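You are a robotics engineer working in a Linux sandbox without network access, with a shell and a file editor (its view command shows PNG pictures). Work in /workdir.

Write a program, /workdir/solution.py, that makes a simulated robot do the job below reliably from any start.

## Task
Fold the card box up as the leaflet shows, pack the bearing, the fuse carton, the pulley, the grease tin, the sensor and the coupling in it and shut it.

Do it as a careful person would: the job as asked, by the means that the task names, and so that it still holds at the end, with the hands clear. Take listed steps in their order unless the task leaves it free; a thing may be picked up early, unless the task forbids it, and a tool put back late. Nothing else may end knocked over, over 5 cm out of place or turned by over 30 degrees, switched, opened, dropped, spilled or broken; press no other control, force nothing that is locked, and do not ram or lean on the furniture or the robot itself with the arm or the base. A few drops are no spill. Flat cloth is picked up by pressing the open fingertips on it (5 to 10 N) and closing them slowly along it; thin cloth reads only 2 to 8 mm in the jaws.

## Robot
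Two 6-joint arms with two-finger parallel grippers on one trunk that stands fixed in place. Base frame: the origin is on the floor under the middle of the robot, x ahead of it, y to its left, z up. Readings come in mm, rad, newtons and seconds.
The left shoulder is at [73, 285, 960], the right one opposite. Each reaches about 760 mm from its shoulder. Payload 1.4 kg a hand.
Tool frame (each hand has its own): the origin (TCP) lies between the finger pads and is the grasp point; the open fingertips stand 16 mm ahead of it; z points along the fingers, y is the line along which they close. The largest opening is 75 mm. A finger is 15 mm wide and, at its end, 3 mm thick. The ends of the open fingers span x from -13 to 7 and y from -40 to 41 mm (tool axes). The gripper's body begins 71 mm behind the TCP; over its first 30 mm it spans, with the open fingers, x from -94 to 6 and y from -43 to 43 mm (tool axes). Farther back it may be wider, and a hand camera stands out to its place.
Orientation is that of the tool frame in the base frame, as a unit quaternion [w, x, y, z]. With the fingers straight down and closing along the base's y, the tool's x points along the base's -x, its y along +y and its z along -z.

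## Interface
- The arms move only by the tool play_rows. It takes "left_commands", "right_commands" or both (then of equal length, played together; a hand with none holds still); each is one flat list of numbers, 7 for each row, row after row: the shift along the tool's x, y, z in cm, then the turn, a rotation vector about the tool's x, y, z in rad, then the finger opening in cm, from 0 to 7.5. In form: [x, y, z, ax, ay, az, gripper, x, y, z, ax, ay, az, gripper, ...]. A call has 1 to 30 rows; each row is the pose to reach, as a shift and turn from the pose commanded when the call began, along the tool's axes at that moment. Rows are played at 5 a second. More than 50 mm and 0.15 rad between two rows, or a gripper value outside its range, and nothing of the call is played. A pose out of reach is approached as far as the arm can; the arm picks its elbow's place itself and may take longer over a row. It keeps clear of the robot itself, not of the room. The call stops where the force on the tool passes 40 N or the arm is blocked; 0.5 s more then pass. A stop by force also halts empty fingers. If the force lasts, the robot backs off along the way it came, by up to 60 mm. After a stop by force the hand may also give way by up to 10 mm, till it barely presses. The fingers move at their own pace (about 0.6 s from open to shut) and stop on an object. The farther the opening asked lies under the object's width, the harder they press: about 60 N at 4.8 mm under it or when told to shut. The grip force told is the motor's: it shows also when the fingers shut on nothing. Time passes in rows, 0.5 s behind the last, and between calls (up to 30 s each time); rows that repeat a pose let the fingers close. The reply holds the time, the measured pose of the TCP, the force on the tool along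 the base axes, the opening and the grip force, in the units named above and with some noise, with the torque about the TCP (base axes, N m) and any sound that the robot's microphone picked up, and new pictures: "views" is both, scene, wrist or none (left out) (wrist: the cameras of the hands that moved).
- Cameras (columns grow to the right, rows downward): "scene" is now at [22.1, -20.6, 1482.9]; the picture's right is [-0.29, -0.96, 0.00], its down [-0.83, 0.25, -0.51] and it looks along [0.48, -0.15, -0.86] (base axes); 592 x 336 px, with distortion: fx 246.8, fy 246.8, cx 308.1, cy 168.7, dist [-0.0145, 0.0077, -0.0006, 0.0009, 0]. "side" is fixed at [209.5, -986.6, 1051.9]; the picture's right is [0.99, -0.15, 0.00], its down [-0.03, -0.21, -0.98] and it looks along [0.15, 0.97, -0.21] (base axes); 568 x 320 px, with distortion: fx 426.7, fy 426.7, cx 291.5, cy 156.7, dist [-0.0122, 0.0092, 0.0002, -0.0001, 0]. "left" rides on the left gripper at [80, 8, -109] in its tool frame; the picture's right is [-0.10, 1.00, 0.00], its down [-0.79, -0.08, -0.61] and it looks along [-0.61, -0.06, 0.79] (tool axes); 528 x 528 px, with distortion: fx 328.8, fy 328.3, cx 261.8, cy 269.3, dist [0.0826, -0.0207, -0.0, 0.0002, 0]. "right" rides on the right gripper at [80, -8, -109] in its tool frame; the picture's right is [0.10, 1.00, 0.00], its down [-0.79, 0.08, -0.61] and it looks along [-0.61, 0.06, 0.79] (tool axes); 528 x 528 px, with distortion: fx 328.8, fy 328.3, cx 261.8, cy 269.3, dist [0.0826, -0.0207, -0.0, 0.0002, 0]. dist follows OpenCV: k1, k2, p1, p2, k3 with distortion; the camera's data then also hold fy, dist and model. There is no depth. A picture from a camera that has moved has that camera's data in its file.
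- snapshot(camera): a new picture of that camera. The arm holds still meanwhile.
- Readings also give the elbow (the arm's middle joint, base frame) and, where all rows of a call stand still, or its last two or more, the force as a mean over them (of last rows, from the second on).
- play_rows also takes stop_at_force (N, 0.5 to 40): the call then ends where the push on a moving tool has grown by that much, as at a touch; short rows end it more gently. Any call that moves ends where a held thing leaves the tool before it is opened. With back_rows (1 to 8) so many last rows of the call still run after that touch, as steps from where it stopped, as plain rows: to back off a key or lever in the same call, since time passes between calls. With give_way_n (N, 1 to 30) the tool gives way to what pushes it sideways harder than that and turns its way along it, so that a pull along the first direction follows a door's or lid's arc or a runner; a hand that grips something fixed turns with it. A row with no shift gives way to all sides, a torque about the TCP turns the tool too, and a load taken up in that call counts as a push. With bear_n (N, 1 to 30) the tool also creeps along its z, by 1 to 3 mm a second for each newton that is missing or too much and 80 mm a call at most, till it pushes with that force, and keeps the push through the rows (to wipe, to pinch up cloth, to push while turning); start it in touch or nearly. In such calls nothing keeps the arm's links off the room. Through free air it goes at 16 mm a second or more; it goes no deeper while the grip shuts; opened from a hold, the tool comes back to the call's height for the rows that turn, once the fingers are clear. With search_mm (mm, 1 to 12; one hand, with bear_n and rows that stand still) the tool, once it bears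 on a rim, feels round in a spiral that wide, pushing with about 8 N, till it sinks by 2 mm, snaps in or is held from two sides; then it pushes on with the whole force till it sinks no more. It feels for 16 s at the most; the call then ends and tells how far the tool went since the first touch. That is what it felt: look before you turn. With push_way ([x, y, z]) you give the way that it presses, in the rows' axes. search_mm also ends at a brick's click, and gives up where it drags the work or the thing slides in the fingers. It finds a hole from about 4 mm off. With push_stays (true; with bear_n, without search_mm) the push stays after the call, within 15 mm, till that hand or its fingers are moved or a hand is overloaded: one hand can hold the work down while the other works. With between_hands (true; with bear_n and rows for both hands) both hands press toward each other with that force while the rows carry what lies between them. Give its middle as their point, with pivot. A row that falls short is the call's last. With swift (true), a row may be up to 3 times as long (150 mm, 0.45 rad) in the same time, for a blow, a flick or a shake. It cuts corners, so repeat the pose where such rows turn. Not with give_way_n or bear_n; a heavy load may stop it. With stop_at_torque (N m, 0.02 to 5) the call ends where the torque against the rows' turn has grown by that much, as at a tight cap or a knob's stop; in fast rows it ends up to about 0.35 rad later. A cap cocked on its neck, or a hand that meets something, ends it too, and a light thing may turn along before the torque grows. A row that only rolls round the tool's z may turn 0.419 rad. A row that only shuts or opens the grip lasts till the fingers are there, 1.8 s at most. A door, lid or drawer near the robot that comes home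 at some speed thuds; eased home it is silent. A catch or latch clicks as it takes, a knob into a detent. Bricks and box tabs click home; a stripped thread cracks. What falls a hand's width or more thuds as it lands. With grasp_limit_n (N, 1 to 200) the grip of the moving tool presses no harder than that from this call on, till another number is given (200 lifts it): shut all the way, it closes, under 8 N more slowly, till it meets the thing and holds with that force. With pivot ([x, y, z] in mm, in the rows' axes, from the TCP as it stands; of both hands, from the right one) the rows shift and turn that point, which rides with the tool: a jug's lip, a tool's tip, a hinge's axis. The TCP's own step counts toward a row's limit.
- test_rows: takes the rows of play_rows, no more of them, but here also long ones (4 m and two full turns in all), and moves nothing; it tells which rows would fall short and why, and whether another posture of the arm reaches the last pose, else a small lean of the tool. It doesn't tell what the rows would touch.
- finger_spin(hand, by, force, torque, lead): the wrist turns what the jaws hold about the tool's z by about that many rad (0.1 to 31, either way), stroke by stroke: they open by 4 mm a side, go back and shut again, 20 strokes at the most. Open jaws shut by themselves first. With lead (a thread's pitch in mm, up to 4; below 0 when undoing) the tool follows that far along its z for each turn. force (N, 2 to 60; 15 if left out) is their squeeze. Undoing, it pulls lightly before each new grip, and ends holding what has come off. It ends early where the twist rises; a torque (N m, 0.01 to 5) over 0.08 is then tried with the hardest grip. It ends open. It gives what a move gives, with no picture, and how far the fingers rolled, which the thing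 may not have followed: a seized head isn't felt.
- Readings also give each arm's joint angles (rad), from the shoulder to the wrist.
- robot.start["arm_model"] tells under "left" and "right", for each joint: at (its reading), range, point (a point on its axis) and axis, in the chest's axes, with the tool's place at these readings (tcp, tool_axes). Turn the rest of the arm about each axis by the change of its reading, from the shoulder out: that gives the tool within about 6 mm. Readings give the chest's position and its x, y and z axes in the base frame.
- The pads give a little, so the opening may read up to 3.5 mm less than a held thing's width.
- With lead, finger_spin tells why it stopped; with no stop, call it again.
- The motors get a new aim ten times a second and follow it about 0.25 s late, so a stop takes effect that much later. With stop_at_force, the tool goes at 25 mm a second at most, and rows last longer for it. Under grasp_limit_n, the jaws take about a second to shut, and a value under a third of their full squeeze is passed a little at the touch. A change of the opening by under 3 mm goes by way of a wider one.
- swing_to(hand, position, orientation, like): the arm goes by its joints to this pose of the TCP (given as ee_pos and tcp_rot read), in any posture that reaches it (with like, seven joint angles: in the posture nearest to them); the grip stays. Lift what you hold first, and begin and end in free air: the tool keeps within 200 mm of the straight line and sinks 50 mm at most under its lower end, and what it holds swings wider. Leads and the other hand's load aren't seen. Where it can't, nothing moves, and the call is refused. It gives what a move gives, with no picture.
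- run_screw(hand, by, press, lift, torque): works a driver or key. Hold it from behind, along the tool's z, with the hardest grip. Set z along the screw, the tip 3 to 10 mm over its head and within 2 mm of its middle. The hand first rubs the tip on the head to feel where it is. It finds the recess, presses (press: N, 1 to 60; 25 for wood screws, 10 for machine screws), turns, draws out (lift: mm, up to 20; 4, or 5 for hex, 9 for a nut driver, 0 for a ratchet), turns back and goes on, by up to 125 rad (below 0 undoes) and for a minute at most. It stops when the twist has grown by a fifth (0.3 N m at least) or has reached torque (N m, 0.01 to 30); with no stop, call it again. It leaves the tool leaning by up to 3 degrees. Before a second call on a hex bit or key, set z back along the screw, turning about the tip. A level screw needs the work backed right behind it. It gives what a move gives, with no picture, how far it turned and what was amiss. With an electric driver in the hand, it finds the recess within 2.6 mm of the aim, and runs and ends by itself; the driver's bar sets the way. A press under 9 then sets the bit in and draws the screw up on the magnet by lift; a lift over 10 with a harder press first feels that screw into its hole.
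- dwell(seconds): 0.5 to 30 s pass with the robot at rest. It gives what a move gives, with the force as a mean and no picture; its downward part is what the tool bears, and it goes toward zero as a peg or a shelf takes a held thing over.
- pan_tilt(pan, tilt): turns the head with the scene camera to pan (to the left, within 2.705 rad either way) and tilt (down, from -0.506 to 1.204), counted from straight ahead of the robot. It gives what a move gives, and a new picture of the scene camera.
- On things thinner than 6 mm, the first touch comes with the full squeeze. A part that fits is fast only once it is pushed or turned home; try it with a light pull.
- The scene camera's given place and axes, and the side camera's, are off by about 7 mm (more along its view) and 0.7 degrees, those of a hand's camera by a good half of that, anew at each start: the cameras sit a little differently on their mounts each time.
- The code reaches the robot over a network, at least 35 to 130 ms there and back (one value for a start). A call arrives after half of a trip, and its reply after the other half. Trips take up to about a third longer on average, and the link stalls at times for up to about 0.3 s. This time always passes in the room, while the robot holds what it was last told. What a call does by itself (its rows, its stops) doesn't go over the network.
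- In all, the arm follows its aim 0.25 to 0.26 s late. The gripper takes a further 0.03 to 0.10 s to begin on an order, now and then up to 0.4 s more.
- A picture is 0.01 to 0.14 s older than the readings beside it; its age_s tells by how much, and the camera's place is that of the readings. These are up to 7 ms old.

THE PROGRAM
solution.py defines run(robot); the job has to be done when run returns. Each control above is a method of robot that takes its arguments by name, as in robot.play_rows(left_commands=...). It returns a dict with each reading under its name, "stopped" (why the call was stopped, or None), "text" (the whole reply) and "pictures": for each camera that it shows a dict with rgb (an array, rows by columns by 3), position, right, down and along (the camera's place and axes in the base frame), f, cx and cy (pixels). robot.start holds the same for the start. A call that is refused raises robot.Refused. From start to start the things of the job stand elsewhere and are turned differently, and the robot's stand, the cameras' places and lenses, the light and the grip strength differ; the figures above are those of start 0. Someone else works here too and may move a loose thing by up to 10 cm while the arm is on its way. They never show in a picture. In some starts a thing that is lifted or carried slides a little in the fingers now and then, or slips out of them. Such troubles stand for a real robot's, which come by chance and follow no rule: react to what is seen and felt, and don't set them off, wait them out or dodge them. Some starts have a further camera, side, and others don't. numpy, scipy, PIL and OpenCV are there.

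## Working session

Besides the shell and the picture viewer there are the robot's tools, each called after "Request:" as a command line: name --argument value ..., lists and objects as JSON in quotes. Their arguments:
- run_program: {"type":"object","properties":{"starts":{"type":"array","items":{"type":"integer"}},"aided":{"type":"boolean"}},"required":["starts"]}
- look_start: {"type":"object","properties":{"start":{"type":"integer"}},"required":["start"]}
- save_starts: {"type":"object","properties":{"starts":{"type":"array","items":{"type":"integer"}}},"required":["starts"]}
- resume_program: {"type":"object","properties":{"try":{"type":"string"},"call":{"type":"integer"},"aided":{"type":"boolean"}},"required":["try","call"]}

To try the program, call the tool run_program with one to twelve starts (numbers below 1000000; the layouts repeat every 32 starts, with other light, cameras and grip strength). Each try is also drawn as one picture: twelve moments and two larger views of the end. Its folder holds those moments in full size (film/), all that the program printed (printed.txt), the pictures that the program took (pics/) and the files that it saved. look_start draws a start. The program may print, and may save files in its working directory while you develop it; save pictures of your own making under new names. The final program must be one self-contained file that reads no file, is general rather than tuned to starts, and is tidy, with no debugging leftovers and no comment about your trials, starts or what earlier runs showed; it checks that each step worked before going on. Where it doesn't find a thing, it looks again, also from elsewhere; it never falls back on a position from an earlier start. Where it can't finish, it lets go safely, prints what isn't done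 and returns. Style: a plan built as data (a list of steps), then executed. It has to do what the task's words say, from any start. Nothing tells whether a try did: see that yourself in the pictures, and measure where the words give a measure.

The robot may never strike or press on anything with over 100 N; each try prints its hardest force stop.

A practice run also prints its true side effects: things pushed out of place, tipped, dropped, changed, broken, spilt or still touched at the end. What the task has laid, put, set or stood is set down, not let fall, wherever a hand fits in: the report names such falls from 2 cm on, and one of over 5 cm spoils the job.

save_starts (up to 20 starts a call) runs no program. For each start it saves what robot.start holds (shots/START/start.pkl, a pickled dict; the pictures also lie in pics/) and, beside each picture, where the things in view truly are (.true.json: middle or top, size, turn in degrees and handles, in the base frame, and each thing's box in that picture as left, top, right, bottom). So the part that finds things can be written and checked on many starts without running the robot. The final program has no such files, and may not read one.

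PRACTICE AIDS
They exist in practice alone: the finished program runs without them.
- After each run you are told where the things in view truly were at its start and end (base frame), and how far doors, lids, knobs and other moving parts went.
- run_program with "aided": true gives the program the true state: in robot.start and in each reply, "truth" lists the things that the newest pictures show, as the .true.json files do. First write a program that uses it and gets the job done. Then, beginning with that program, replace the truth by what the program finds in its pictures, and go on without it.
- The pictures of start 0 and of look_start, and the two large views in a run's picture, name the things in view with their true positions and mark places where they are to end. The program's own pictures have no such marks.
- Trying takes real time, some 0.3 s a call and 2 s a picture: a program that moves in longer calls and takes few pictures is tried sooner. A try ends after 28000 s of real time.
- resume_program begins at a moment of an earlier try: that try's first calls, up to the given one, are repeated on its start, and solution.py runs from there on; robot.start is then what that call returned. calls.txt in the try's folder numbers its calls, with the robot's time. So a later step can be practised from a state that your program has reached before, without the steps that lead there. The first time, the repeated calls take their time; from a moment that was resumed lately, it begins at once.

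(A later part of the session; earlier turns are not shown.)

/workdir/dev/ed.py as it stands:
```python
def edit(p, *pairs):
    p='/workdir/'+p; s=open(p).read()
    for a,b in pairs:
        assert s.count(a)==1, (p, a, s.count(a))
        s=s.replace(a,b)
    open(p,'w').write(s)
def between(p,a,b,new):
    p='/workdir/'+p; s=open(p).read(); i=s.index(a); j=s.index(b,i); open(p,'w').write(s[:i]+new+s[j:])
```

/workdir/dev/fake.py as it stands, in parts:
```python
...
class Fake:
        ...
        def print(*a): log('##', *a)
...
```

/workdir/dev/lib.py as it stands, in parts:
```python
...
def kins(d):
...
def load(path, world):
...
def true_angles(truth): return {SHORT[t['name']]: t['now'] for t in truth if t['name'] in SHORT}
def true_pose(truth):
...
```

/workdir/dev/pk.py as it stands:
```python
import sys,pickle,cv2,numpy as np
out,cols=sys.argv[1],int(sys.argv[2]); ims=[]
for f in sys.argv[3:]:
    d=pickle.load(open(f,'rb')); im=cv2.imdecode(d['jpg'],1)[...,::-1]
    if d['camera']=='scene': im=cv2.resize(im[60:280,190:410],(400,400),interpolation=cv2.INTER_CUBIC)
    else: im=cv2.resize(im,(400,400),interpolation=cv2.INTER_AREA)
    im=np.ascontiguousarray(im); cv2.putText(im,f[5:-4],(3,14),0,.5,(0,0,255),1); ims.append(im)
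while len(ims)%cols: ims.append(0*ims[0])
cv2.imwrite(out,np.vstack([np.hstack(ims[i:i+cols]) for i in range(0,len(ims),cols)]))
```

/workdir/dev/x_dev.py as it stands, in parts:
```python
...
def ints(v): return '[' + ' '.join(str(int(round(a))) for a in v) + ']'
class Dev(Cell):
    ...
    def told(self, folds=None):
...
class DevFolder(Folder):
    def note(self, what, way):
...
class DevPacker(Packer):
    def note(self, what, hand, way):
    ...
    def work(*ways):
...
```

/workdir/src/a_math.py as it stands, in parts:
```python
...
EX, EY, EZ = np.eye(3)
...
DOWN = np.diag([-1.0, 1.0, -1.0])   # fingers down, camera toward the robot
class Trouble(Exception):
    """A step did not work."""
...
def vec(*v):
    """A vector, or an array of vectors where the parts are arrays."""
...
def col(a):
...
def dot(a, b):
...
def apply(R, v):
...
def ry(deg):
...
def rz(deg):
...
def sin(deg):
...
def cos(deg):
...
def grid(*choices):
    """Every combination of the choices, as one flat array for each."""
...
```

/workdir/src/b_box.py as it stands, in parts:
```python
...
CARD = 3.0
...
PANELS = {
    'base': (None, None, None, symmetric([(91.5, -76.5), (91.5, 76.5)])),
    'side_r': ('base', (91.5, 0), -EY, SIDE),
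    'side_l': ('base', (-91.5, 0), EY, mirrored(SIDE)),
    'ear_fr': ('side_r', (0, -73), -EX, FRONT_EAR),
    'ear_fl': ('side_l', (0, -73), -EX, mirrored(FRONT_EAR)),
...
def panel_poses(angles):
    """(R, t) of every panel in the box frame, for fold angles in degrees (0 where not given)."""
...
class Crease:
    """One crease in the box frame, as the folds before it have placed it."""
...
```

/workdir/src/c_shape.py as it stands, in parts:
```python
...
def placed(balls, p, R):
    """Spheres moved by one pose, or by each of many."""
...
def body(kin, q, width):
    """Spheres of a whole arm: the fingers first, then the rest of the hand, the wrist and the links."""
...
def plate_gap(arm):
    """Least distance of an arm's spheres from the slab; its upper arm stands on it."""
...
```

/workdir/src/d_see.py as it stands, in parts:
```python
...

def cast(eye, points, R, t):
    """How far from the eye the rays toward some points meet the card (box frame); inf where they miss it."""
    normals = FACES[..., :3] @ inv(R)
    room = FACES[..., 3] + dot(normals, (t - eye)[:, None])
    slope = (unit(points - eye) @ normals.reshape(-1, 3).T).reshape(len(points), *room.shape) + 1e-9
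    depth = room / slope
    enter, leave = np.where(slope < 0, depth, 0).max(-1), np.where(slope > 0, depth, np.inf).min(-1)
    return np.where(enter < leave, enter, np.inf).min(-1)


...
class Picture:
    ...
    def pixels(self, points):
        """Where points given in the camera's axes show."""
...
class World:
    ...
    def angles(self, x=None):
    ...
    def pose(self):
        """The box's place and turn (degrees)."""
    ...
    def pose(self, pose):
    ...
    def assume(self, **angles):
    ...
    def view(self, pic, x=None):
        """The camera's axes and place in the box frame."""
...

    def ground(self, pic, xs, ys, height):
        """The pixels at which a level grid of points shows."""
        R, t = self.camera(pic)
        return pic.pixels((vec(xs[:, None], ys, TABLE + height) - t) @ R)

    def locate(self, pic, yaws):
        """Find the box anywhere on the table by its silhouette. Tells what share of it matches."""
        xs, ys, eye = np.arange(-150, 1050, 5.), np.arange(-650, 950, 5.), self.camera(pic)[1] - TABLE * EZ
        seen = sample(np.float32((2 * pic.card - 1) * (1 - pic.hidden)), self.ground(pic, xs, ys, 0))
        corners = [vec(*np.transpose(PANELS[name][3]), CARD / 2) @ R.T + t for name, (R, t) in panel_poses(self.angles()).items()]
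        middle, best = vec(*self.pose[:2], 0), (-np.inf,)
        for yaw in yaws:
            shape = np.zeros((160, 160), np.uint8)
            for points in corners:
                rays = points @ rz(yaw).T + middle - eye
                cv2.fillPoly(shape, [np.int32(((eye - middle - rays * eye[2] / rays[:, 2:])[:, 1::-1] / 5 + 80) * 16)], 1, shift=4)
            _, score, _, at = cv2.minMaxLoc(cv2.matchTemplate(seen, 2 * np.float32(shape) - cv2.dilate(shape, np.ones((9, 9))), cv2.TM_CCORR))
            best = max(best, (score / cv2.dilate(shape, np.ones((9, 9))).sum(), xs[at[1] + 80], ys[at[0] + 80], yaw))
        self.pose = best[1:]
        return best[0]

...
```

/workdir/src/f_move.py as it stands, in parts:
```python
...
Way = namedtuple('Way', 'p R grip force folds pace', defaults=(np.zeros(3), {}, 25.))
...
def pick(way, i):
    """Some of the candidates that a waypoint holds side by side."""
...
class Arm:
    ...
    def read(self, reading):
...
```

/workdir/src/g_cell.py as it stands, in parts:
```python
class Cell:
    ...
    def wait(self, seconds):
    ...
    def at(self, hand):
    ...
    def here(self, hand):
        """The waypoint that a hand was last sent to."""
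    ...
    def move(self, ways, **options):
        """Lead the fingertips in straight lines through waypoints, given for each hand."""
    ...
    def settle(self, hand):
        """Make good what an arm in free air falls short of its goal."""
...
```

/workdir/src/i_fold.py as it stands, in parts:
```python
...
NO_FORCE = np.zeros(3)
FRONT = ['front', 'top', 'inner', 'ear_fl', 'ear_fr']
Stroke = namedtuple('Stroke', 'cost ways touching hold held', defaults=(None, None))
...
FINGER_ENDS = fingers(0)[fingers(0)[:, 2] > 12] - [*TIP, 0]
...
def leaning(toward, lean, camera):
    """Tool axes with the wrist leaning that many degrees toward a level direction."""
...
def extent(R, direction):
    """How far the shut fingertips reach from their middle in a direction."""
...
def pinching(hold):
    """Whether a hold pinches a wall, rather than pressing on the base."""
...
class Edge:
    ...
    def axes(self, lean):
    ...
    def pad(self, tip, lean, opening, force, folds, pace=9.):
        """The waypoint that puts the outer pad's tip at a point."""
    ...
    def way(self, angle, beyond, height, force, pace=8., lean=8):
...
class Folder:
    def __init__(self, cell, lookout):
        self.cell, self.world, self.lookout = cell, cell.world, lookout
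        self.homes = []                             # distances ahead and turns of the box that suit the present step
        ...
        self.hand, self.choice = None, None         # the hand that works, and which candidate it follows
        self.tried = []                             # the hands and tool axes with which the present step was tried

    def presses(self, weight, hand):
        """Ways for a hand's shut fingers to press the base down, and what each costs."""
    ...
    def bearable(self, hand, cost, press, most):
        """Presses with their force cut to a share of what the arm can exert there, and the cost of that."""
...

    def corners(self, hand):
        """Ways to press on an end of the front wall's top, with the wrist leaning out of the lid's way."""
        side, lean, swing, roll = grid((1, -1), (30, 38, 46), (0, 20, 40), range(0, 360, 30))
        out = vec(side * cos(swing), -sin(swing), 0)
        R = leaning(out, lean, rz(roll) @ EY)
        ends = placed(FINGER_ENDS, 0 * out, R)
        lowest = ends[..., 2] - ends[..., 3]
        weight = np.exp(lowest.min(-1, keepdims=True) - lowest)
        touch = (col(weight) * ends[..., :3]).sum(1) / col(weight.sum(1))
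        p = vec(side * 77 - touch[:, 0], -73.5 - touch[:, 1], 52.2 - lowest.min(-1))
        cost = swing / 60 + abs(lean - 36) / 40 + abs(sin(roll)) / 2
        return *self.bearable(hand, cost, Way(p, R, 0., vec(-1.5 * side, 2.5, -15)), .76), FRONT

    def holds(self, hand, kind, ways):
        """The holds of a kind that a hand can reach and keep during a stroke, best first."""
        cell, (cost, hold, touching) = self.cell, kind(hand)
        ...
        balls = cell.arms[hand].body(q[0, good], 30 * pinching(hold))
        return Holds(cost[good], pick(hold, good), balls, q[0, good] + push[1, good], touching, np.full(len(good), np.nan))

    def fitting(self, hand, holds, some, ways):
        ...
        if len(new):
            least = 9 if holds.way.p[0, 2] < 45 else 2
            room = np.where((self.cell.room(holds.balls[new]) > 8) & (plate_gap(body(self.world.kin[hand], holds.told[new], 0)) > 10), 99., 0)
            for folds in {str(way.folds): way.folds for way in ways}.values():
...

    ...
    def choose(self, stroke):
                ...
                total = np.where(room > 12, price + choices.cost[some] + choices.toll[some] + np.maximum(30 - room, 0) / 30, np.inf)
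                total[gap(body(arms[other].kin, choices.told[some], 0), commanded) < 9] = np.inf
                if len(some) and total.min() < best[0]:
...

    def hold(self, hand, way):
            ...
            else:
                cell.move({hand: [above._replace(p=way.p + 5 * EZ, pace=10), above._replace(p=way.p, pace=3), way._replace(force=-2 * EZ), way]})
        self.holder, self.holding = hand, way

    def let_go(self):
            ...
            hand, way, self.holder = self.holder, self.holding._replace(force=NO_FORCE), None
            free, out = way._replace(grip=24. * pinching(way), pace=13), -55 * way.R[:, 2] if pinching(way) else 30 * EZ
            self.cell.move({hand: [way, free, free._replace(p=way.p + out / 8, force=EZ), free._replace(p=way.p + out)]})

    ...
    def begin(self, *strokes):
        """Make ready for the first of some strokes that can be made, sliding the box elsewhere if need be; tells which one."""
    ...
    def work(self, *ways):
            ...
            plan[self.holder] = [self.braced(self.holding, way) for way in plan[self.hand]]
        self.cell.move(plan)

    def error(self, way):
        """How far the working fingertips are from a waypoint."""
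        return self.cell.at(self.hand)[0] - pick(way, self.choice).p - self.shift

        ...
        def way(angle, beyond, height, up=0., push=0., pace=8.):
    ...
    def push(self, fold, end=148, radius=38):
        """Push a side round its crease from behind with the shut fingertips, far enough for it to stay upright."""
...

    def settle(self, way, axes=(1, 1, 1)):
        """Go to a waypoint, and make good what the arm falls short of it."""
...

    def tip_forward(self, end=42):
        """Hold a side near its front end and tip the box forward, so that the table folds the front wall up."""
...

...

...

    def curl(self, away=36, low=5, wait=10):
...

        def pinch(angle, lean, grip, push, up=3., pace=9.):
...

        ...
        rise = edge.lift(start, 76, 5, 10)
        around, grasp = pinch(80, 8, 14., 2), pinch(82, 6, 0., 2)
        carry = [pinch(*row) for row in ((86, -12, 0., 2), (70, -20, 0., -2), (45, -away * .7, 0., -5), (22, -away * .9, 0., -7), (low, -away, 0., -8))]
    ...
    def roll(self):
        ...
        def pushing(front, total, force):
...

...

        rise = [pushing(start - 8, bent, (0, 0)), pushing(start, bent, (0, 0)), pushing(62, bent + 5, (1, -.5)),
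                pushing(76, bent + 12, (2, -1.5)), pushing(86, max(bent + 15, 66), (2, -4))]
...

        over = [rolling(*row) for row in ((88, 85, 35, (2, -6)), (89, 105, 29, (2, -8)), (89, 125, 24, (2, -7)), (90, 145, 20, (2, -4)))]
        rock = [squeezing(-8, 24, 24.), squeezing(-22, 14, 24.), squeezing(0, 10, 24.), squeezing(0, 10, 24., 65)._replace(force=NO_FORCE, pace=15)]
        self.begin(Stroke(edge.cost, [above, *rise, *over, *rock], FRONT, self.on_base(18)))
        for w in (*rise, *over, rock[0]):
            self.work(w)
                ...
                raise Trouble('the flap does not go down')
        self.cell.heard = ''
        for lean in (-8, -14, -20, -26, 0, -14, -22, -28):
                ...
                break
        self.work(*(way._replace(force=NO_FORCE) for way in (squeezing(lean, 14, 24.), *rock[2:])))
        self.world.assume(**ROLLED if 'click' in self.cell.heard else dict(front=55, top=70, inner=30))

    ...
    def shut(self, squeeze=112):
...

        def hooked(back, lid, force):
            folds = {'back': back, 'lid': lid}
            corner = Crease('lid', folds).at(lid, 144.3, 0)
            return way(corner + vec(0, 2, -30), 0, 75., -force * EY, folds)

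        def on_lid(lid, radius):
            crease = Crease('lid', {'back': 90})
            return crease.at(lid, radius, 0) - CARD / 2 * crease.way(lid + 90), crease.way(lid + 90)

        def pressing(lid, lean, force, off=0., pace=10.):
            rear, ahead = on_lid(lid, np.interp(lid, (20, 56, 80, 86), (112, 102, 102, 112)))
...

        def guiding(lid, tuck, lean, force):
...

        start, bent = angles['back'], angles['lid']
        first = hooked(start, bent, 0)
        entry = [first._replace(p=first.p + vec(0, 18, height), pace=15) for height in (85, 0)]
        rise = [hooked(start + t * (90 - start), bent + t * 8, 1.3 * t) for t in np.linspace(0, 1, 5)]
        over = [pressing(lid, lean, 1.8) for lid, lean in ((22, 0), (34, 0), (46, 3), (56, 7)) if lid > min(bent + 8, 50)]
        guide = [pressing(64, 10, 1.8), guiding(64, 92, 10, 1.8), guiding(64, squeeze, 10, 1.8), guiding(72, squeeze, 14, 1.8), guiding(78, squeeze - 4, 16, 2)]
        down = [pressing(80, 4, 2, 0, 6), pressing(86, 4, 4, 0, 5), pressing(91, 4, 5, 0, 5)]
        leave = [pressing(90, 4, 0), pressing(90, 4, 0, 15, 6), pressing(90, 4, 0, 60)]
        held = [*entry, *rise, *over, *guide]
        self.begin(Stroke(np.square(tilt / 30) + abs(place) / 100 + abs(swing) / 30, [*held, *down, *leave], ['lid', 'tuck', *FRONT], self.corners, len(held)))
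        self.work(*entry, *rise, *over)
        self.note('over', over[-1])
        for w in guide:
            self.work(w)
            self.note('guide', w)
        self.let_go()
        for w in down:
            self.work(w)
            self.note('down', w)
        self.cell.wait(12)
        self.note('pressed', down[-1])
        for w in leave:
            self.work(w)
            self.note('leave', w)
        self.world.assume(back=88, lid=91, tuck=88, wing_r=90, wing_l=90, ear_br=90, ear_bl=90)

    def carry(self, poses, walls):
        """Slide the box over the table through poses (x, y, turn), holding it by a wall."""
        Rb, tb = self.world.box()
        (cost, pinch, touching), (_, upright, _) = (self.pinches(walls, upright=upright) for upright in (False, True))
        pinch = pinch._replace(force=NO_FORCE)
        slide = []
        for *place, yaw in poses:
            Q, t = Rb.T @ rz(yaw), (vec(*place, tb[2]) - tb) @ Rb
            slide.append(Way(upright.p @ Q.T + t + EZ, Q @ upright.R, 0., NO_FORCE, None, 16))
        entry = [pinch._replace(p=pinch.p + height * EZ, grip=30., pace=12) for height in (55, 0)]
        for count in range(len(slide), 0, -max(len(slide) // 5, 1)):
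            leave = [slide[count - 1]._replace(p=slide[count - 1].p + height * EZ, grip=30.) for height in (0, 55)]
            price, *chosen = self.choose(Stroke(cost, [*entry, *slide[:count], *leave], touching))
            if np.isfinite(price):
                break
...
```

```bash
cd /workdir && cat > dev/t11.py <<'EOF'
exec(open('/workdir/dev/lib.py').read())
def outline(w,pic,angles):
    R,eye=w.view(pic); mask=np.zeros(pic.card.shape,np.uint8)
    for name,(Q,t) in panel_poses(angles).items():
        cv2.fillPoly(mask,[np.int32(16*pic.pixels((vec(*np.transpose(PANELS[name][3]),CARD/2)@Q.T+t-eye)@R))],1,shift=4)
    return ((2*pic.card-1)*(1-pic.hidden)*mask).sum()*np.square(np.linalg.norm(eye)/pic.K[0,0])/100
for s,ns in ((41,(624,626,629)),(32,None),(39,None),(58,(662,))):
    fs=sorted(glob.glob(f'runs/075_start{s}/p*.pkl'))[-3:] if s!=58 else ['runs/075_start58/p662_scene.pkl']
    st=pickle.load(open(sorted(glob.glob(f'runs/075_start{s}/state_*.pkl'),key=lambda f:int(f.split('_')[-1][:-4]))[-1],'rb'))
    for f in fs:
        d=pickle.load(open(f,'rb')); w=World(kins(d)); w.x=st['world']['x'].copy(); pic=load(f,w)
        if s==58: w.pose=true_pose(pic.truth)
        A={**w.angles(),'tuck':75}
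        print(f[14:-4],{k:round(v) for k,v in true_angles(pic.truth).items() if k in('back','lid')},'lid',ints([outline(w,pic,{**A,'back':90,'lid':l}) for l in range(30,96,5)]),'| back',ints([outline(w,pic,{**A,'back':b,'lid':b/2}) for b in range(20,91,10)]))
EOF
python3 dev/t11.py; python3 dev/pk.py /tmp/a.png 3 runs/075_start41/p62[469]*.pkl runs/075_start32/p65[2-9]*.pkl
```

```text
41/p624_scene {'lid': 50} lid [231 229 230 230 233 235 238 243 246 250 255 258 259 259] | back [176 184 217 279 376 359 247 230]
41/p626_left {'lid': 50} lid [457 412 370 334 330 336 350 365 381 395 410 424 425 425] | back [612 637 629 627 650 613 488 334]
41/p629_right {} lid [492 448 410 380 349 317 293 300 305 310 315 318 319 320] | back [501 555 610 648 666 622 512 380]
32/p652_scene {} lid [255 254 254 254 256 260 262 267 271 275 279 282 286 285] | back [-71 -56 -37 2 69 166 243 254]
32/p654_left {'lid': 94, 'back': 88} lid [191 203 212 223 237 254 273 294 316 338 362 382 377 377] | back [220 189 142 44 212 180 194 223]
32/p657_right {'lid': 94} lid [139 199 266 288 305 323 337 350 361 370 377 376 375 374] | back [198 162 119 87 68 56 137 288]
39/p703_scene {'back': 87} lid [216 219 224 228 236 241 248 250 259 268 275 282 280 280] | back [-123 -89 -35 54 152 191 202 228]
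39/p705_left {'lid': 87, 'back': 87} lid [235 246 259 274 291 310 331 353 375 393 413 407 407 407] | back [-87 -129 -181 -96 182 215 225 274]
39/p708_right {'lid': 87} lid [218 229 251 278 302 311 321 334 349 365 378 382 375 375] | back [254 216 185 169 189 212 221 278]
58/p662_scene {'lid': 22} lid [210 210 211 214 218 221 226 232 237 243 250 254 252 252] | back [476 540 541 446 345 258 224 214]
```

View /tmp/a.png

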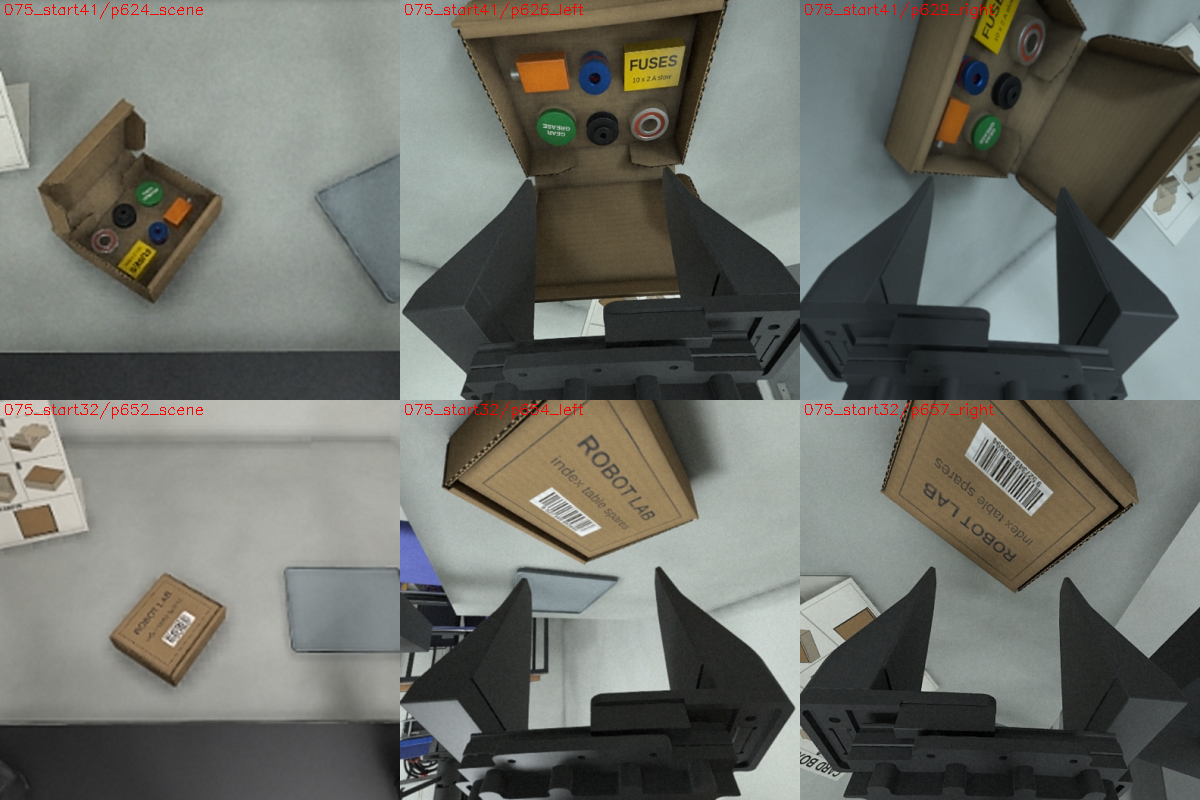

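```bash
cd /workdir; grep -h " around at\| grasp at" runs/075_start*/log.txt | cut -c1-110 | sed 's/felt \[[^]]*\]//' | head -40; grep -c "== roll" runs/075_start*/log.txt; grep -n "self.settle(" src/*.py
```

```text
  303 around at [-14 -83 54] err [1 3 -2]  w 14.0 hold [3 -7 -5] top:2 front:78 ear_fl:87 side_r:
  304 grasp at [-13 -84 53] err [2 0 0]  w 2.2 hold [3 -7 -5] top:2 front:82 ear_fl:88 side_r:80 
  354 around at [-12 -78 55] err [3 8 0]  w 14.4 hold [3 -1 -2] side_r:83 front:82 ear_br:88 ear_
  355 grasp at [-11 -81 55] err [4 3 6]  w 2.4 hold [3 -1 -2] side_r:83 front:85 ear_br:88 ear_fl
  374 around at [11 -77 62] err [-4 8 6]  w 14.3 hold [-4 -1 -4] inner:2 top:3 front:83 side_l:9
  375 grasp at [13 -80 60] err [-2 4 12]  w 2.2 hold [-4 -1 -4] inner:-2 front:86 side_l:90 ear_
  276 around at [7 -87 57] err [-8 -1 1]  w 14.4 hold [-1 -1 -3] inner:3 top:4 front:73 side_l:84
  277 grasp at [7 -85 57] err [-8 -1 9]  w 2.3 hold [-1 -1 -3] inner:2 top:4 front:78 side_l:84 ea
  358 around at [4 -81 63] err [-11 5 7]  w 14.4 hold [-1 0 -1] inner:2 top:3 front:77 side_l:81
  359 grasp at [4 -81 62] err [-11 3 14]  w 2.0 hold [-1 0 -1] front:82 side_l:81 ear_bl:81 ear_
  294 around at [-12 -82 56] err [3 3 0]  w 14.6 hold [4 -5 -3] inner:2 top:3 front:75 side_r:87 
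  295 grasp at [-12 -82 56] err [3 2 3]  w 2.2 hold [4 -5 -3] top:3 front:80 side_r:87 ear_fl:88 
  397 around at [-14 -83 55] err [1 3 -1]  w 14.3 hold [1 -4 -3] inner:2 top:3 front:76 side_r:80
  398 grasp at [-14 -83 55] err [1 1 0]  w 2.2 hold [1 -4 -3] top:2 front:82 ear_fl:89 side_r:80 
  304 around at [-11 -84 56] err [4 2 0]  w 14.6 hold [3 -7 -4] inner:2 top:3 front:77 side_r:86 e
  305 grasp at [-11 -84 56] err [4 0 2]  w 2.2 hold [3 -7 -4] front:82 side_r:86 ear_fl:88 ear_br
  272 around at [10 -78 60] err [-5 8 5]  w 13.9 hold [-5 -3 -3] top:2 front:81 side_l:83 ear_fr
  273 grasp at [10 -79 59] err [-5 5 11]  w 2.3 hold [-5 -3 -3] inner:-4 front:88 side_l:83 ear_
runs/075_start32/log.txt:2
runs/075_start36/log.txt:0
runs/075_start37/log.txt:1
runs/075_start39/log.txt:1
runs/075_start41/log.txt:1
runs/075_start43/log.txt:7
runs/075_start45/log.txt:2
runs/075_start49/log.txt:6
runs/075_start50/log.txt:0
runs/075_start52/log.txt:1
runs/075_start53/log.txt:0
runs/075_start58/log.txt:1
src/i_fold.py:463:        self.settle(around, EZ)
```

```bash
cd /workdir && for s in 36 43 50 53; do n=$(grep -c "== roll" runs/075_start$s/log.txt); if [ $n -gt 1 ]; then W=150 dev/lg.sh 075_start$s "== roll" "== raise the back" | head -48; fi; done
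```

```text
--- runs/075_start43
== roll the front wall over the ears
> 377 left p [12 -148 100] z [17 40 -90] x [98 -7 16] hold [36 22 5] -18
## roll the front wall over the ears: the box is not where it was
SURVEY 390 t 1014 [430 175 -106] [12.4 1.2 0.2] ear_fl:76(79) front:34(39) top:35(1) inner:31(58) 
== roll the front wall over the ears
> 390 left p [-96 0 86] z [16 0 -99] x [0 -100 0]
 393 pinched at [-97 0 31] err [-1 0 0] felt [0 0 0] w 2.1 side_l:80 ear_fl:79 front:39 inner:58 
 394 slid at [-65 23 33] err [0 0 0] felt [0 0 -1] w 2.1 front:38 inner:58 
## roll the front wall over the ears: the box had to be slid to a better place
SURVEY 403 t 1058 [446 144 -105] [12.2 2.3 -0.1] ear_fl:79(83) ear_bl:80 front:34(38) top:27(1) inner:38(58) 
== roll the front wall over the ears
> 403 left p [-12 -149 99] z [0 41 -91] x [100 0 0] hold [36 22 5] -18
## roll the front wall over the ears: the box is not where it was
SURVEY 416 t 1088 [424 216 -107] [12.4 1.8 -0.5] ear_fl:79(83) ear_bl:79(81) front:33(38) top:30(1) inner:35(58) 
== roll the front wall over the ears
> 416 left p [-93 0 86] z [5 0 -100] x [0 -100 0]
 421 pinched at [-91 -6 27] err [2 -6 -4] felt [0 1 3] w 2.0 ear_bl:80 front:38 inner:58 
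 422 slid at [18 47 30] err [1 -5 -3] felt [0 1 1] w 2.0 ear_bl:80 front:37 inner:58 
## roll the front wall over the ears: the box had to be slid to a better place
SURVEY 431 t 1134 [456 94 -99] [12.8 0.6 -0.4] ear_fl:80(83) ear_bl:81(80) front:35(37) top:14(1) inner:49(58) 
== roll the front wall over the ears
> 431 left p [-12 -149 100] z [0 41 -91] x [100 0 0] hold [36 22 5] -18
 441 roll at [-13 -153 47] err [-1 -4 -3] felt [0 0 2] w 53.8 hold [4 0 -3] inner:58 front:37 
 442 roll at [-14 -145 51] err [-2 -5 -5] felt [-1 -2 6] w 53.8 hold [4 0 -3] inner:58 front:39 
 443 roll at [-13 -109 60] err [-1 -5 -5] felt [-1 0 3] w 53.8 hold [4 0 -3] top:2 inner:64 front:68 
 444 roll at [-13 -84 57] err [-1 -1 -3] felt [0 2 -1] w 53.8 hold [5 1 -3] top:3 inner:67 front:87 
 445 roll at [-13 -76 48] err [-1 -5 -6] felt [-1 1 -1] w 53.8 hold [5 1 -3] top:7 inner:84 front:90 
 446 roll at [-14 -65 40] err [-2 -5 -7] felt [0 2 -4] w 44.8 hold [5 1 -3] top:9 inner:98 front:90 
 447 roll at [-16 -60 31] err [-4 -1 -7] felt [-1 0 -2] w 41.9 hold [5 1 -3] inner:112 top:9 front:86 
 448 roll at [-17 -60 25] err [-5 1 -5] felt [0 1 -4] w 34.4 hold [5 1 -3] inner:126 front:90 top:9 
 449 roll at [-16 -64 22] err [-4 0 -1] felt [0 2 -3] w 26.7 hold [5 1 -3] inner:129 front:90 top:17 
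 lag left [15 -7 -3] 17 0.05 [-3 22 -28 -41 -16 -10] [2 -2 2] 3
 lag right [-36 -47 -72] 93 0.25 [1 107 46 74 131 -25] [0 0 0] 3
 !! 450 ['stopped in row 3 (left hand): the held thing left the tool; ']
 451 roll at [-15 -68 22] err [-3 -2 3] felt [0 2 0] w 24.1 hold [4 2 -3] inner:124 front:90 top:35 
 452 rock -8 at [-16 -74 22] err [-4 -8 4] felt [0 2 -3] w 10.5 hold [4 2 -3] inner:124 front:91 top:55 
 453 rock -14 at [-20 -66 29] err [-8 0 11] felt [1 1 -4] w 11.1 hold [5 7 0] inner:122 front:91 top:58 back:3
 454 rock -20 at [-19 -65 33] err [-7 1 14] felt [2 1 -5] w 13.4 hold [4 8 1] inner:120 front:91 top:59 back:4
 455 rock -26 at [-18 -65 38] err [-6 1 20] felt [2 1 -6] w 15.5 hold [4 8 3] inner:120 front:91 top:60 back:7
 456 rock 0 at [-18 -63 21] err [-6 3 3] felt [1 1 -5] w 8.5 hold [5 8 -3] inner:121 front:90 top:58 
 457 rock -14 at [-18 -65 24] err [-6 1 6] felt [1 1 -1] w 11.8 hold [5 8 -2] inner:120 front:91 top:60 back:2
 458 rock -22 at [-18 -63 36] err [-6 3 17] felt [2 1 -5] w 13.4 hold [5 9 3] inner:118 front:91 top:62 back:6
 459 rock -28 at [-18 -62 39] err [-6 4 20] felt [2 1 -5] w 16.0 hold [4 10 4] inner:117 front:91 top:63 back:8
SURVEY 470 t 1214 [463 90 -101] [12.1 0.2 -0.1] ear_bl:81(80) front:48(52) top:53(34) inner:58(72) 
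== roll the front wall over the ears
> 470 left p [-12 -111 96] z [62 32 -72] x [-79 25 -56] hold [54 22 4] -18
## roll the front wall over the ears: the box is not where it was
```

```bash
cd /workdir && W=130 dev/lg.sh 075_start43 "^SURVEY 470" | grep -v "^ lag" | head -42; for s in 32 45; do W=130 dev/lg.sh 075_start$s "== roll" "== raise the back" | grep -v "^ lag" | grep "SURVEY\|##\|rock\|click"; done
```

```text
--- runs/075_start43
SURVEY 470 t 1214 [463 90 -101] [12.1 0.2 -0.1] ear_bl:81(80) front:48(52) top:53(34) inner:58(72) 
== roll the front wall over the ears
> 470 left p [-12 -111 96] z [62 32 -72] x [-79 25 -56] hold [54 22 4] -18
## roll the front wall over the ears: the box is not where it was
SURVEY 483 t 1259 [451 141 -102] [12.8 -0.2 -0.2] ear_fl:80(85) ear_bl:80 front:51(52) top:30(34) inner:79(72) 
== roll the front wall over the ears
> 483 right p [12 -108 98] z [-62 32 -72] x [79 25 -56] hold [-36 44 5] -18
 491 roll at [10 -110 54] err [-2 -2 7] felt [-1 0 -1] w 54.0 hold [1 2 0] top:34 inner:72 ear_bl:80 front:52 
 492 roll at [12 -101 52] err [0 0 4] felt [0 0 0] w 53.9 hold [1 2 0] top:34 inner:72 ear_bl:80 front:52 
 493 roll at [12 -84 52] err [0 5 7] felt [1 0 1] w 54.0 hold [1 2 0] inner:75 top:35 ear_bl:80 front:59 
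 494 roll at [16 -72 39] err [4 5 3] felt [0 1 0] w 54.0 hold [0 2 0] inner:72 top:34 front:60 ear_bl:80 
 495 roll at [19 -73 27] err [7 -3 -3] felt [0 2 -3] w 54.0 hold [0 2 0] inner:72 front:52 top:34 ear_bl:80 
 496 roll at [29 -67 20] err [17 -7 -27] felt [5 -1 4] w 47.9 hold [1 2 0] front:55 inner:100 ear_bl:80 top:8 
 497 roll at [29 -70 15] err [17 -12 -22] felt [2 2 -2] w 47.6 hold [1 3 0] front:54 inner:103 ear_bl:80 top:14 
 498 roll at [30 -71 13] err [18 -10 -17] felt [0 2 -4] w 47.5 hold [1 3 0] front:56 inner:103 ear_bl:80 top:16 
 499 roll at [29 -71 13] err [17 -7 -11] felt [-2 3 -4] w 47.5 hold [1 3 0] front:60 inner:103 ear_bl:80 top:17 
 500 roll at [28 -68 11] err [16 -2 -7] felt [-2 2 1] w 47.5 hold [1 3 0] front:74 inner:103 ear_bl:80 top:18 
 501 rock -8 at [26 -70 12] err [14 -4 -7] felt [-3 1 -5] w 47.5 hold [0 2 0] front:74 inner:103 ear_bl:80 top:18 
 502 rock -14 at [26 -71 11] err [14 -5 -8] felt [0 1 -1] w 47.5 hold [0 2 0] front:76 inner:103 ear_bl:80 top:20 
 503 rock -20 at [24 -69 18] err [12 -3 -1] felt [-1 2 0] w 47.5 hold [-1 3 1] front:78 inner:104 ear_bl:80 top:19 back:3 
 504 rock -26 at [24 -67 28] err [12 -1 9] felt [-2 2 0] w 47.3 hold [-1 4 3] front:79 inner:105 ear_bl:80 top:18 back:7 
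 505 rock 0 at [23 -69 13] err [11 -3 -6] felt [-2 1 -5] w 47.5 hold [-2 4 0] front:68 inner:102 ear_bl:80 top:17 
 506 rock -14 at [23 -71 11] err [11 -5 -7] felt [1 1 -1] w 47.5 hold [-2 4 0] front:76 inner:103 ear_bl:80 top:20 
 507 rock -22 at [22 -68 21] err [10 -2 3] felt [-1 2 -1] w 47.3 hold [-2 5 2] front:79 inner:104 ear_bl:80 top:19 back:4 
 508 rock -28 at [22 -66 30] err [10 0 12] felt [-2 2 -1] w 47.5 hold [-2 5 4] front:80 inner:105 ear_bl:80 top:18 back:8 
FAILED the box is not to be seen on the table
FAILED the box is not to be seen on the table 518 1332.7
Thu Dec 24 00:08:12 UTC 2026
## roll the front wall over the ears: the box had to be slid to a better place
SURVEY 365 t 910 [455 85 -97] [ 3.5 2.6 -0.2] ear_fr:79(82) ear_fl:79(84) front:42(42) top:26(52) inner:33(1) 
 383 rock -8 at [-18 -73 19] err [-6 -7 0] felt [1 2 -3] w 10.8 hold [3 -2 -4] inner:112 front:91 top:68 
 384 rock -14 at [-21 -68 25] err [-9 -2 6] felt [2 2 -4] w 11.4 hold [4 3 -1] inner:110 front:91 top:70 back:3 
 !! 385 ['heard: click, click']
 385 rock -20 at [-21 -67 27] err [-9 -1 9] felt [2 2 -3] w 14.0 hold [3 3 0] inner:101 front:91 top:80 back:4 
SURVEY 396 t 996 [463 82 -99] [3.7 2.6 0.2] front:88(90) top:104(81) inner:87(98) 
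## roll the front wall over the ears: the box had to be slid to a better place
SURVEY 328 t 858 [441 125 -109] [12.3 0.2 0.4] ear_fl:76(83) front:39(40) top:27(54) inner:35(1) 
 348 rock -8 at [-14 -72 22] err [-2 -6 3] felt [0 2 -2] w 10.9 hold [6 -4 -5] inner:110 front:90 top:70 
 !! 349 ['heard: click, click']
 349 rock -14 at [-15 -73 21] err [-3 -7 3] felt [0 2 -1] w 13.9 hold [6 -4 -5] inner:100 front:91 top:81 
SURVEY 360 t 920 [442 123 -109] [11.5 -0.3 0.5] ear_fr:95(90) front:88(90) top:104(81) inner:85(98) 
```

```bash
cd /workdir && cat > /tmp/e1.py <<'EOF'
from ed import *
F='src/i_fold.py'
edit(F,
# holds: motor-frame clearance of the slab for the bare, the pressing and the braced command
("balls, q[0, good] + push[1, good], touching,", "balls, np.stack([q[0], *(q[0] + push)], 1)[good], touching,"),
("(plate_gap(body(self.world.kin[hand], holds.told[new], 0)) > 10)", "(plate_gap(body(self.world.kin[hand], holds.told[new], 0)).min(1) > 10)"),
("choices.told[some], 0), commanded)", "choices.told[some, -1], 0), commanded)"),
("        self.tried = []                             # the hands and tool axes with which the present step was tried\n",
 "        self.tried = []                             # the hands and tool axes with which the present step was tried\n        self.pressed = False                        # whether the shut lid has been pressed home\n"),
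("""                cell.move({hand: [above._replace(p=way.p + 5 * EZ, pace=10), above._replace(p=way.p, pace=3), way._replace(force=-2 * EZ), way]})
""","""                cell.move({hand: [above._replace(p=way.p + 7 * EZ, pace=10)]})
                cell.settle(hand)
                cell.move({hand: [above._replace(p=way.p, pace=3), way._replace(force=-2 * EZ), way]})
"""),
("""            free, out = way._replace(grip=24. * pinching(way), pace=13), -55 * way.R[:, 2] if pinching(way) else 30 * EZ
""","""            free, out = way._replace(grip=24. * pinching(way), pace=13), -55 * way.R[:, 2] if way.p[2] > 15 else 30 * EZ
"""),
("""        self.cell.move(plan)

""","""        self.cell.move(plan)
        if self.holder and self.cell.at(self.holder)[0][2] < self.holding.p[2] - 20:
            raise Trouble('the holding hand has slipped off')

"""),
("""        self.settle(around, EZ)
        self.note('around', around)
        self.shift[2] = self.cell.here(self.hand).p[2] - pick(around, self.choice).p[2]
""","""        self.level(around)
        self.note('around', around)
"""),
("pinch(80, 8, 14., 2), pinch(82, 6, 0., 2)", "pinch(80, 8, 14., 1.5), pinch(82, 6, 0., 2)"),
)
between(F,"    def corners(self, hand):","    def holds(self",'''    def corners(self, hand):
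        """Ways to lay the sloping backs of the shut fingers across a front corner, with the wrist leaning out of the lid's way."""
        side, lean, swing, roll = grid((1, -1), (32, 39, 46), (25, 45, 65), range(0, 360, 20))
        out = vec(side * cos(swing), -sin(swing), 0)
        R = leaning(out, lean, -apply(rz(roll), out))
        ends = placed(FINGER_ENDS, 0 * out, R)
        lowest = ends[..., 2] - ends[..., 3]
        weight = np.exp(lowest.min(-1, keepdims=True) - lowest)
        touch = (col(weight) * ends[..., :3]).sum(1) / col(weight.sum(1))
        p = vec(side * 86 - touch[:, 0], -71 - touch[:, 1], 52.2 - lowest.min(-1)) - 4 * out * col(np.maximum(cos(roll), 0))
        cost = abs(swing - 45) / 80 + abs(lean - 39) / 40 + np.minimum(1 - cos(roll), 1)
        return *self.bearable(hand, cost, Way(p, R, 0., vec(-1.5 * side, 2.5, -13)), .76), [*FRONT, 'side_r', 'side_l']

''')
between(F,"    def settle(self, way","    def tip_forward",'''    def level(self, way):
        """Go to a waypoint, and shift the stroke up or down till the fingertips are at its height."""
        for _ in range(4):
            self.work(way)
            miss = self.error(way)[2] + self.shift[2]
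            if abs(miss) < 1.8:
                break
            self.shift[2] -= np.clip(miss, -8, 8)

''')
between(F,"        rise = [pushing(start - 8","        over = [rolling",'''        def backing(front, force, off=0):
            back = crease.at(front, 40, edge.place) - CARD / 2 * crease.way(front + 90) - off * EY
            return edge.pad(back, 32, 70., force * EY, folds(front, bent))

        def squeezing(lean, gap, grip, height=17, down=0.):
            p = crease.at(90, height, edge.place) + (gap - CARD) / 2 * EY
            return Way(p, edge.axes(lean), grip, vec(0, 2, -down), folds(90, 180), 6.)

        def go(way):
            self.work(way)
            self.note('roll', way)
            if self.error(way)[2] > 16 or self.cell.arms[self.hand].width > way.grip + 9:
                raise Trouble('the flap does not go down')

        rise = [backing(start, 0, 22), backing(start, 0), backing(70, 1.5), backing(86, 2.5)] if bent > 85 else [
            pushing(start - 8, bent, (0, 0)), pushing(start, bent, (0, 0)), pushing(62, bent + 5, (1, -.5)),
            pushing(76, bent + 12, (2, -1.5)), pushing(86, max(bent + 15, 66), (2, -4))]
        above = rise[0]._replace(p=rise[0].p + 50 * EZ, pace=15)
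''')
between(F,"        for w in (*rise, *over, rock[0]):","        self.cell.heard = ''",'''        for way in (*rise, *over, rock[0]):
            go(way)
''')
edit(F,("""        self.work(*(way._replace(force=NO_FORCE) for way in (squeezing(lean, 14, 24.), *rock[2:])))
""","""        opened = max(24, self.cell.arms[self.hand].width + 10)
        self.work(*(way._replace(force=NO_FORCE, grip=opened) for way in (squeezing(lean, 14, opened), *rock[2:])))
"""))
between(F,"        def hooked(back, lid, force):","        def on_lid",'''        def hooked(back, lid, force):
            folds = {'back': back, 'lid': lid}
            crease = Crease('lid', folds)
            rear = crease.at(lid, 144.3, 0) + vec(0, 2, -30) if back + lid < 115 else crease.at(lid, 118, 0) - CARD / 2 * crease.way(lid + 90)
            return way(rear, 0, 75., -force * EY, folds)

''')
edit(F,("        def pressing(lid, lean, force, off=0., pace=10.):","        def pressing(lid, lean, force, off=0., pace=10.):"))
between(F,"        start, bent = angles['back'], angles['lid']\n        first = hooked","    def carry(self",'''        start, bent = angles['back'], angles['lid']
        first = hooked(start, bent, 0)
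        entry = [first._replace(p=first.p + vec(0, 18 * (start + bent < 115), height), pace=15) for height in (85, 4)]
        rise = [hooked(start + t * (90 - start), bent + t * 8 * (bent < 25), 1.3 * t) for t in np.linspace(0, 1, 5)]
        over = [pressing(lid, lean, 1.8) for lid, lean in ((22, 0), (34, 0), (46, 3), (56, 7)) if lid > min(bent + 8, 50)]
        guide = [pressing(64, 10, 1.8), guiding(64, 92, 10, 1.8), guiding(64, squeeze, 10, 1.8), guiding(72, squeeze, 14, 1.8), guiding(78, squeeze - 4, 16, 2)]
        down = [pressing(80, -8, 2, 0, 6), pressing(86, -7, 4, 0, 5), pressing(91, -6, 5, 0, 5)]
        leave = [pressing(90, -6, 0), pressing(90, -6, 0, 15, 6), pressing(90, -6, 0, 60)]
        held = [*entry, *rise, *over, *guide]
        self.begin(Stroke(np.square(tilt / 30) + abs(place) / 100 + abs(swing) / 30, [*held, *down, *leave], ['lid', 'tuck', *FRONT], self.corners, len(held)))
        self.work(*entry, *rise)
        self.note('risen', rise[-1])
        self.work(*over)
        self.level(over[-1])
        self.note('over', over[-1])
        if np.linalg.norm(self.error(over[-1])) > 18:
            raise Trouble('the lid does not come over')
        for w in guide:
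            self.work(w)
            self.note('guide', w)
        self.let_go()
        for w in down:
            self.work(w)
            self.note('down', w)
        self.cell.wait(8)
        self.note('pressed', down[-1])
        self.work(*leave)
        self.note('leave', leave[-1])
        self.world.assume(back=88, lid=91, tuck=88, wing_r=90, wing_l=90, ear_br=90, ear_bl=90)

    def press_lid(self):
        """Press the shut lid home near the middle of its front edge."""
        tilt, roll = grid((0, -12, 12, -24, 24), range(0, 360, 30))
        R = rz(roll) @ DOWN @ ry(tilt)
        touch = Way(vec(0, -48, 52.2 + extent(R, -EZ)), R, 0., pace=4)
        above, press = touch._replace(p=touch.p + 55 * EZ, pace=12), touch._replace(force=-7 * EZ)
        self.begin(Stroke(abs(tilt) / 30, [above, press], ['lid', 'tuck', *FRONT]))
        self.work(above._replace(p=touch.p + 16 * EZ), touch, press)
        self.cell.wait(8)
        self.note('home', press)
        self.work(touch, touch._replace(p=touch.p + 10 * EZ), above)
        self.pressed = True

''')

edit('src/d_see.py',
("""    def ground(self, pic, xs, ys, height):""",'''    def outline(self, pic, angles):
        """The area of card that a picture shows inside the box's silhouette, less the area of anything else there."""
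        (R, eye), mask = self.view(pic), np.zeros(pic.card.shape, np.uint8)
        for points in panel_corners(angles):
            cv2.fillPoly(mask, [np.int32(16 * pic.pixels((points - eye) @ R))], 1, shift=4)
        return ((2 * pic.card - 1) * (1 - pic.hidden) * mask).sum() * dot(eye, eye) / pic.K[0, 0] ** 2

    def match_lid(self, pictures):
        """Set the back wall and the lid by the box's silhouette, where that speaks clearly against the angles assumed."""
        angles = self.angles()
        others = [dict(back=back, lid=lid) for back in range(20, 91, 10) for lid in range(0, back + 1, 10)]
        score = lambda other: sum(self.outline(pic, {**angles, **other}) for pic in pictures) / (1.1 if other else 1)
        self.assume(**max([{}, *others], key=score))

    def ground(self, pic, xs, ys, height):'''),
("""        corners = [vec(*np.transpose(PANELS[name][3]), CARD / 2) @ R.T + t for name, (R, t) in panel_poses(self.angles()).items()]
        middle, best = vec(*self.pose[:2], 0), (-np.inf,)
""","""        corners, middle, best = panel_corners(self.angles()), vec(*self.pose[:2], 0), (-np.inf,)
"""),
("Tells what share of it matches.","Tells how much of it matches."),
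("(score / cv2.dilate(shape, np.ones((9, 9))).sum(), xs[at[1] + 80]","(score, xs[at[1] + 80]"),
("""def cast(eye""","""def panel_corners(angles):
    return [vec(*np.transpose(PANELS[name][3]), CARD / 2) @ R.T + t for name, (R, t) in panel_poses(angles).items()]


def cast(eye"""),
)
EOF
PYTHONPATH=dev python3 /tmp/e1.py; grep -n "locate" src/*.py dev/x_dev.py dev/fake.py; grep -n "def here" -A3 src/g_cell.py; grep -n "cell.here\|\.here(" src/*.py
```

```text
src/d_see.py:333:    def locate(self, pic, yaws):
src/h_look.py:76:            world.locate(pic, np.arange(-180, 180, 4.))
src/h_look.py:77:            world.locate(pic, world.pose[2] + np.arange(-6, 7, 2.))
45:    def here(self, hand):
46-        """The waypoint that a hand was last sent to."""
47-        return Way(*self.to_box(*self.arms[hand].aimed), self.arms[hand].grip)
48-
src/i_fold.py:465:        self.shift[2] = self.cell.here(self.hand).p[2] - pick(around, self.choice).p[2]Traceback (most recent call last):
  File "/tmp/e1.py", line 3, in <module>
    edit(F,
    ^^^^
NameError: name 'edit' is not defined. Did you mean: 'exit'?
```

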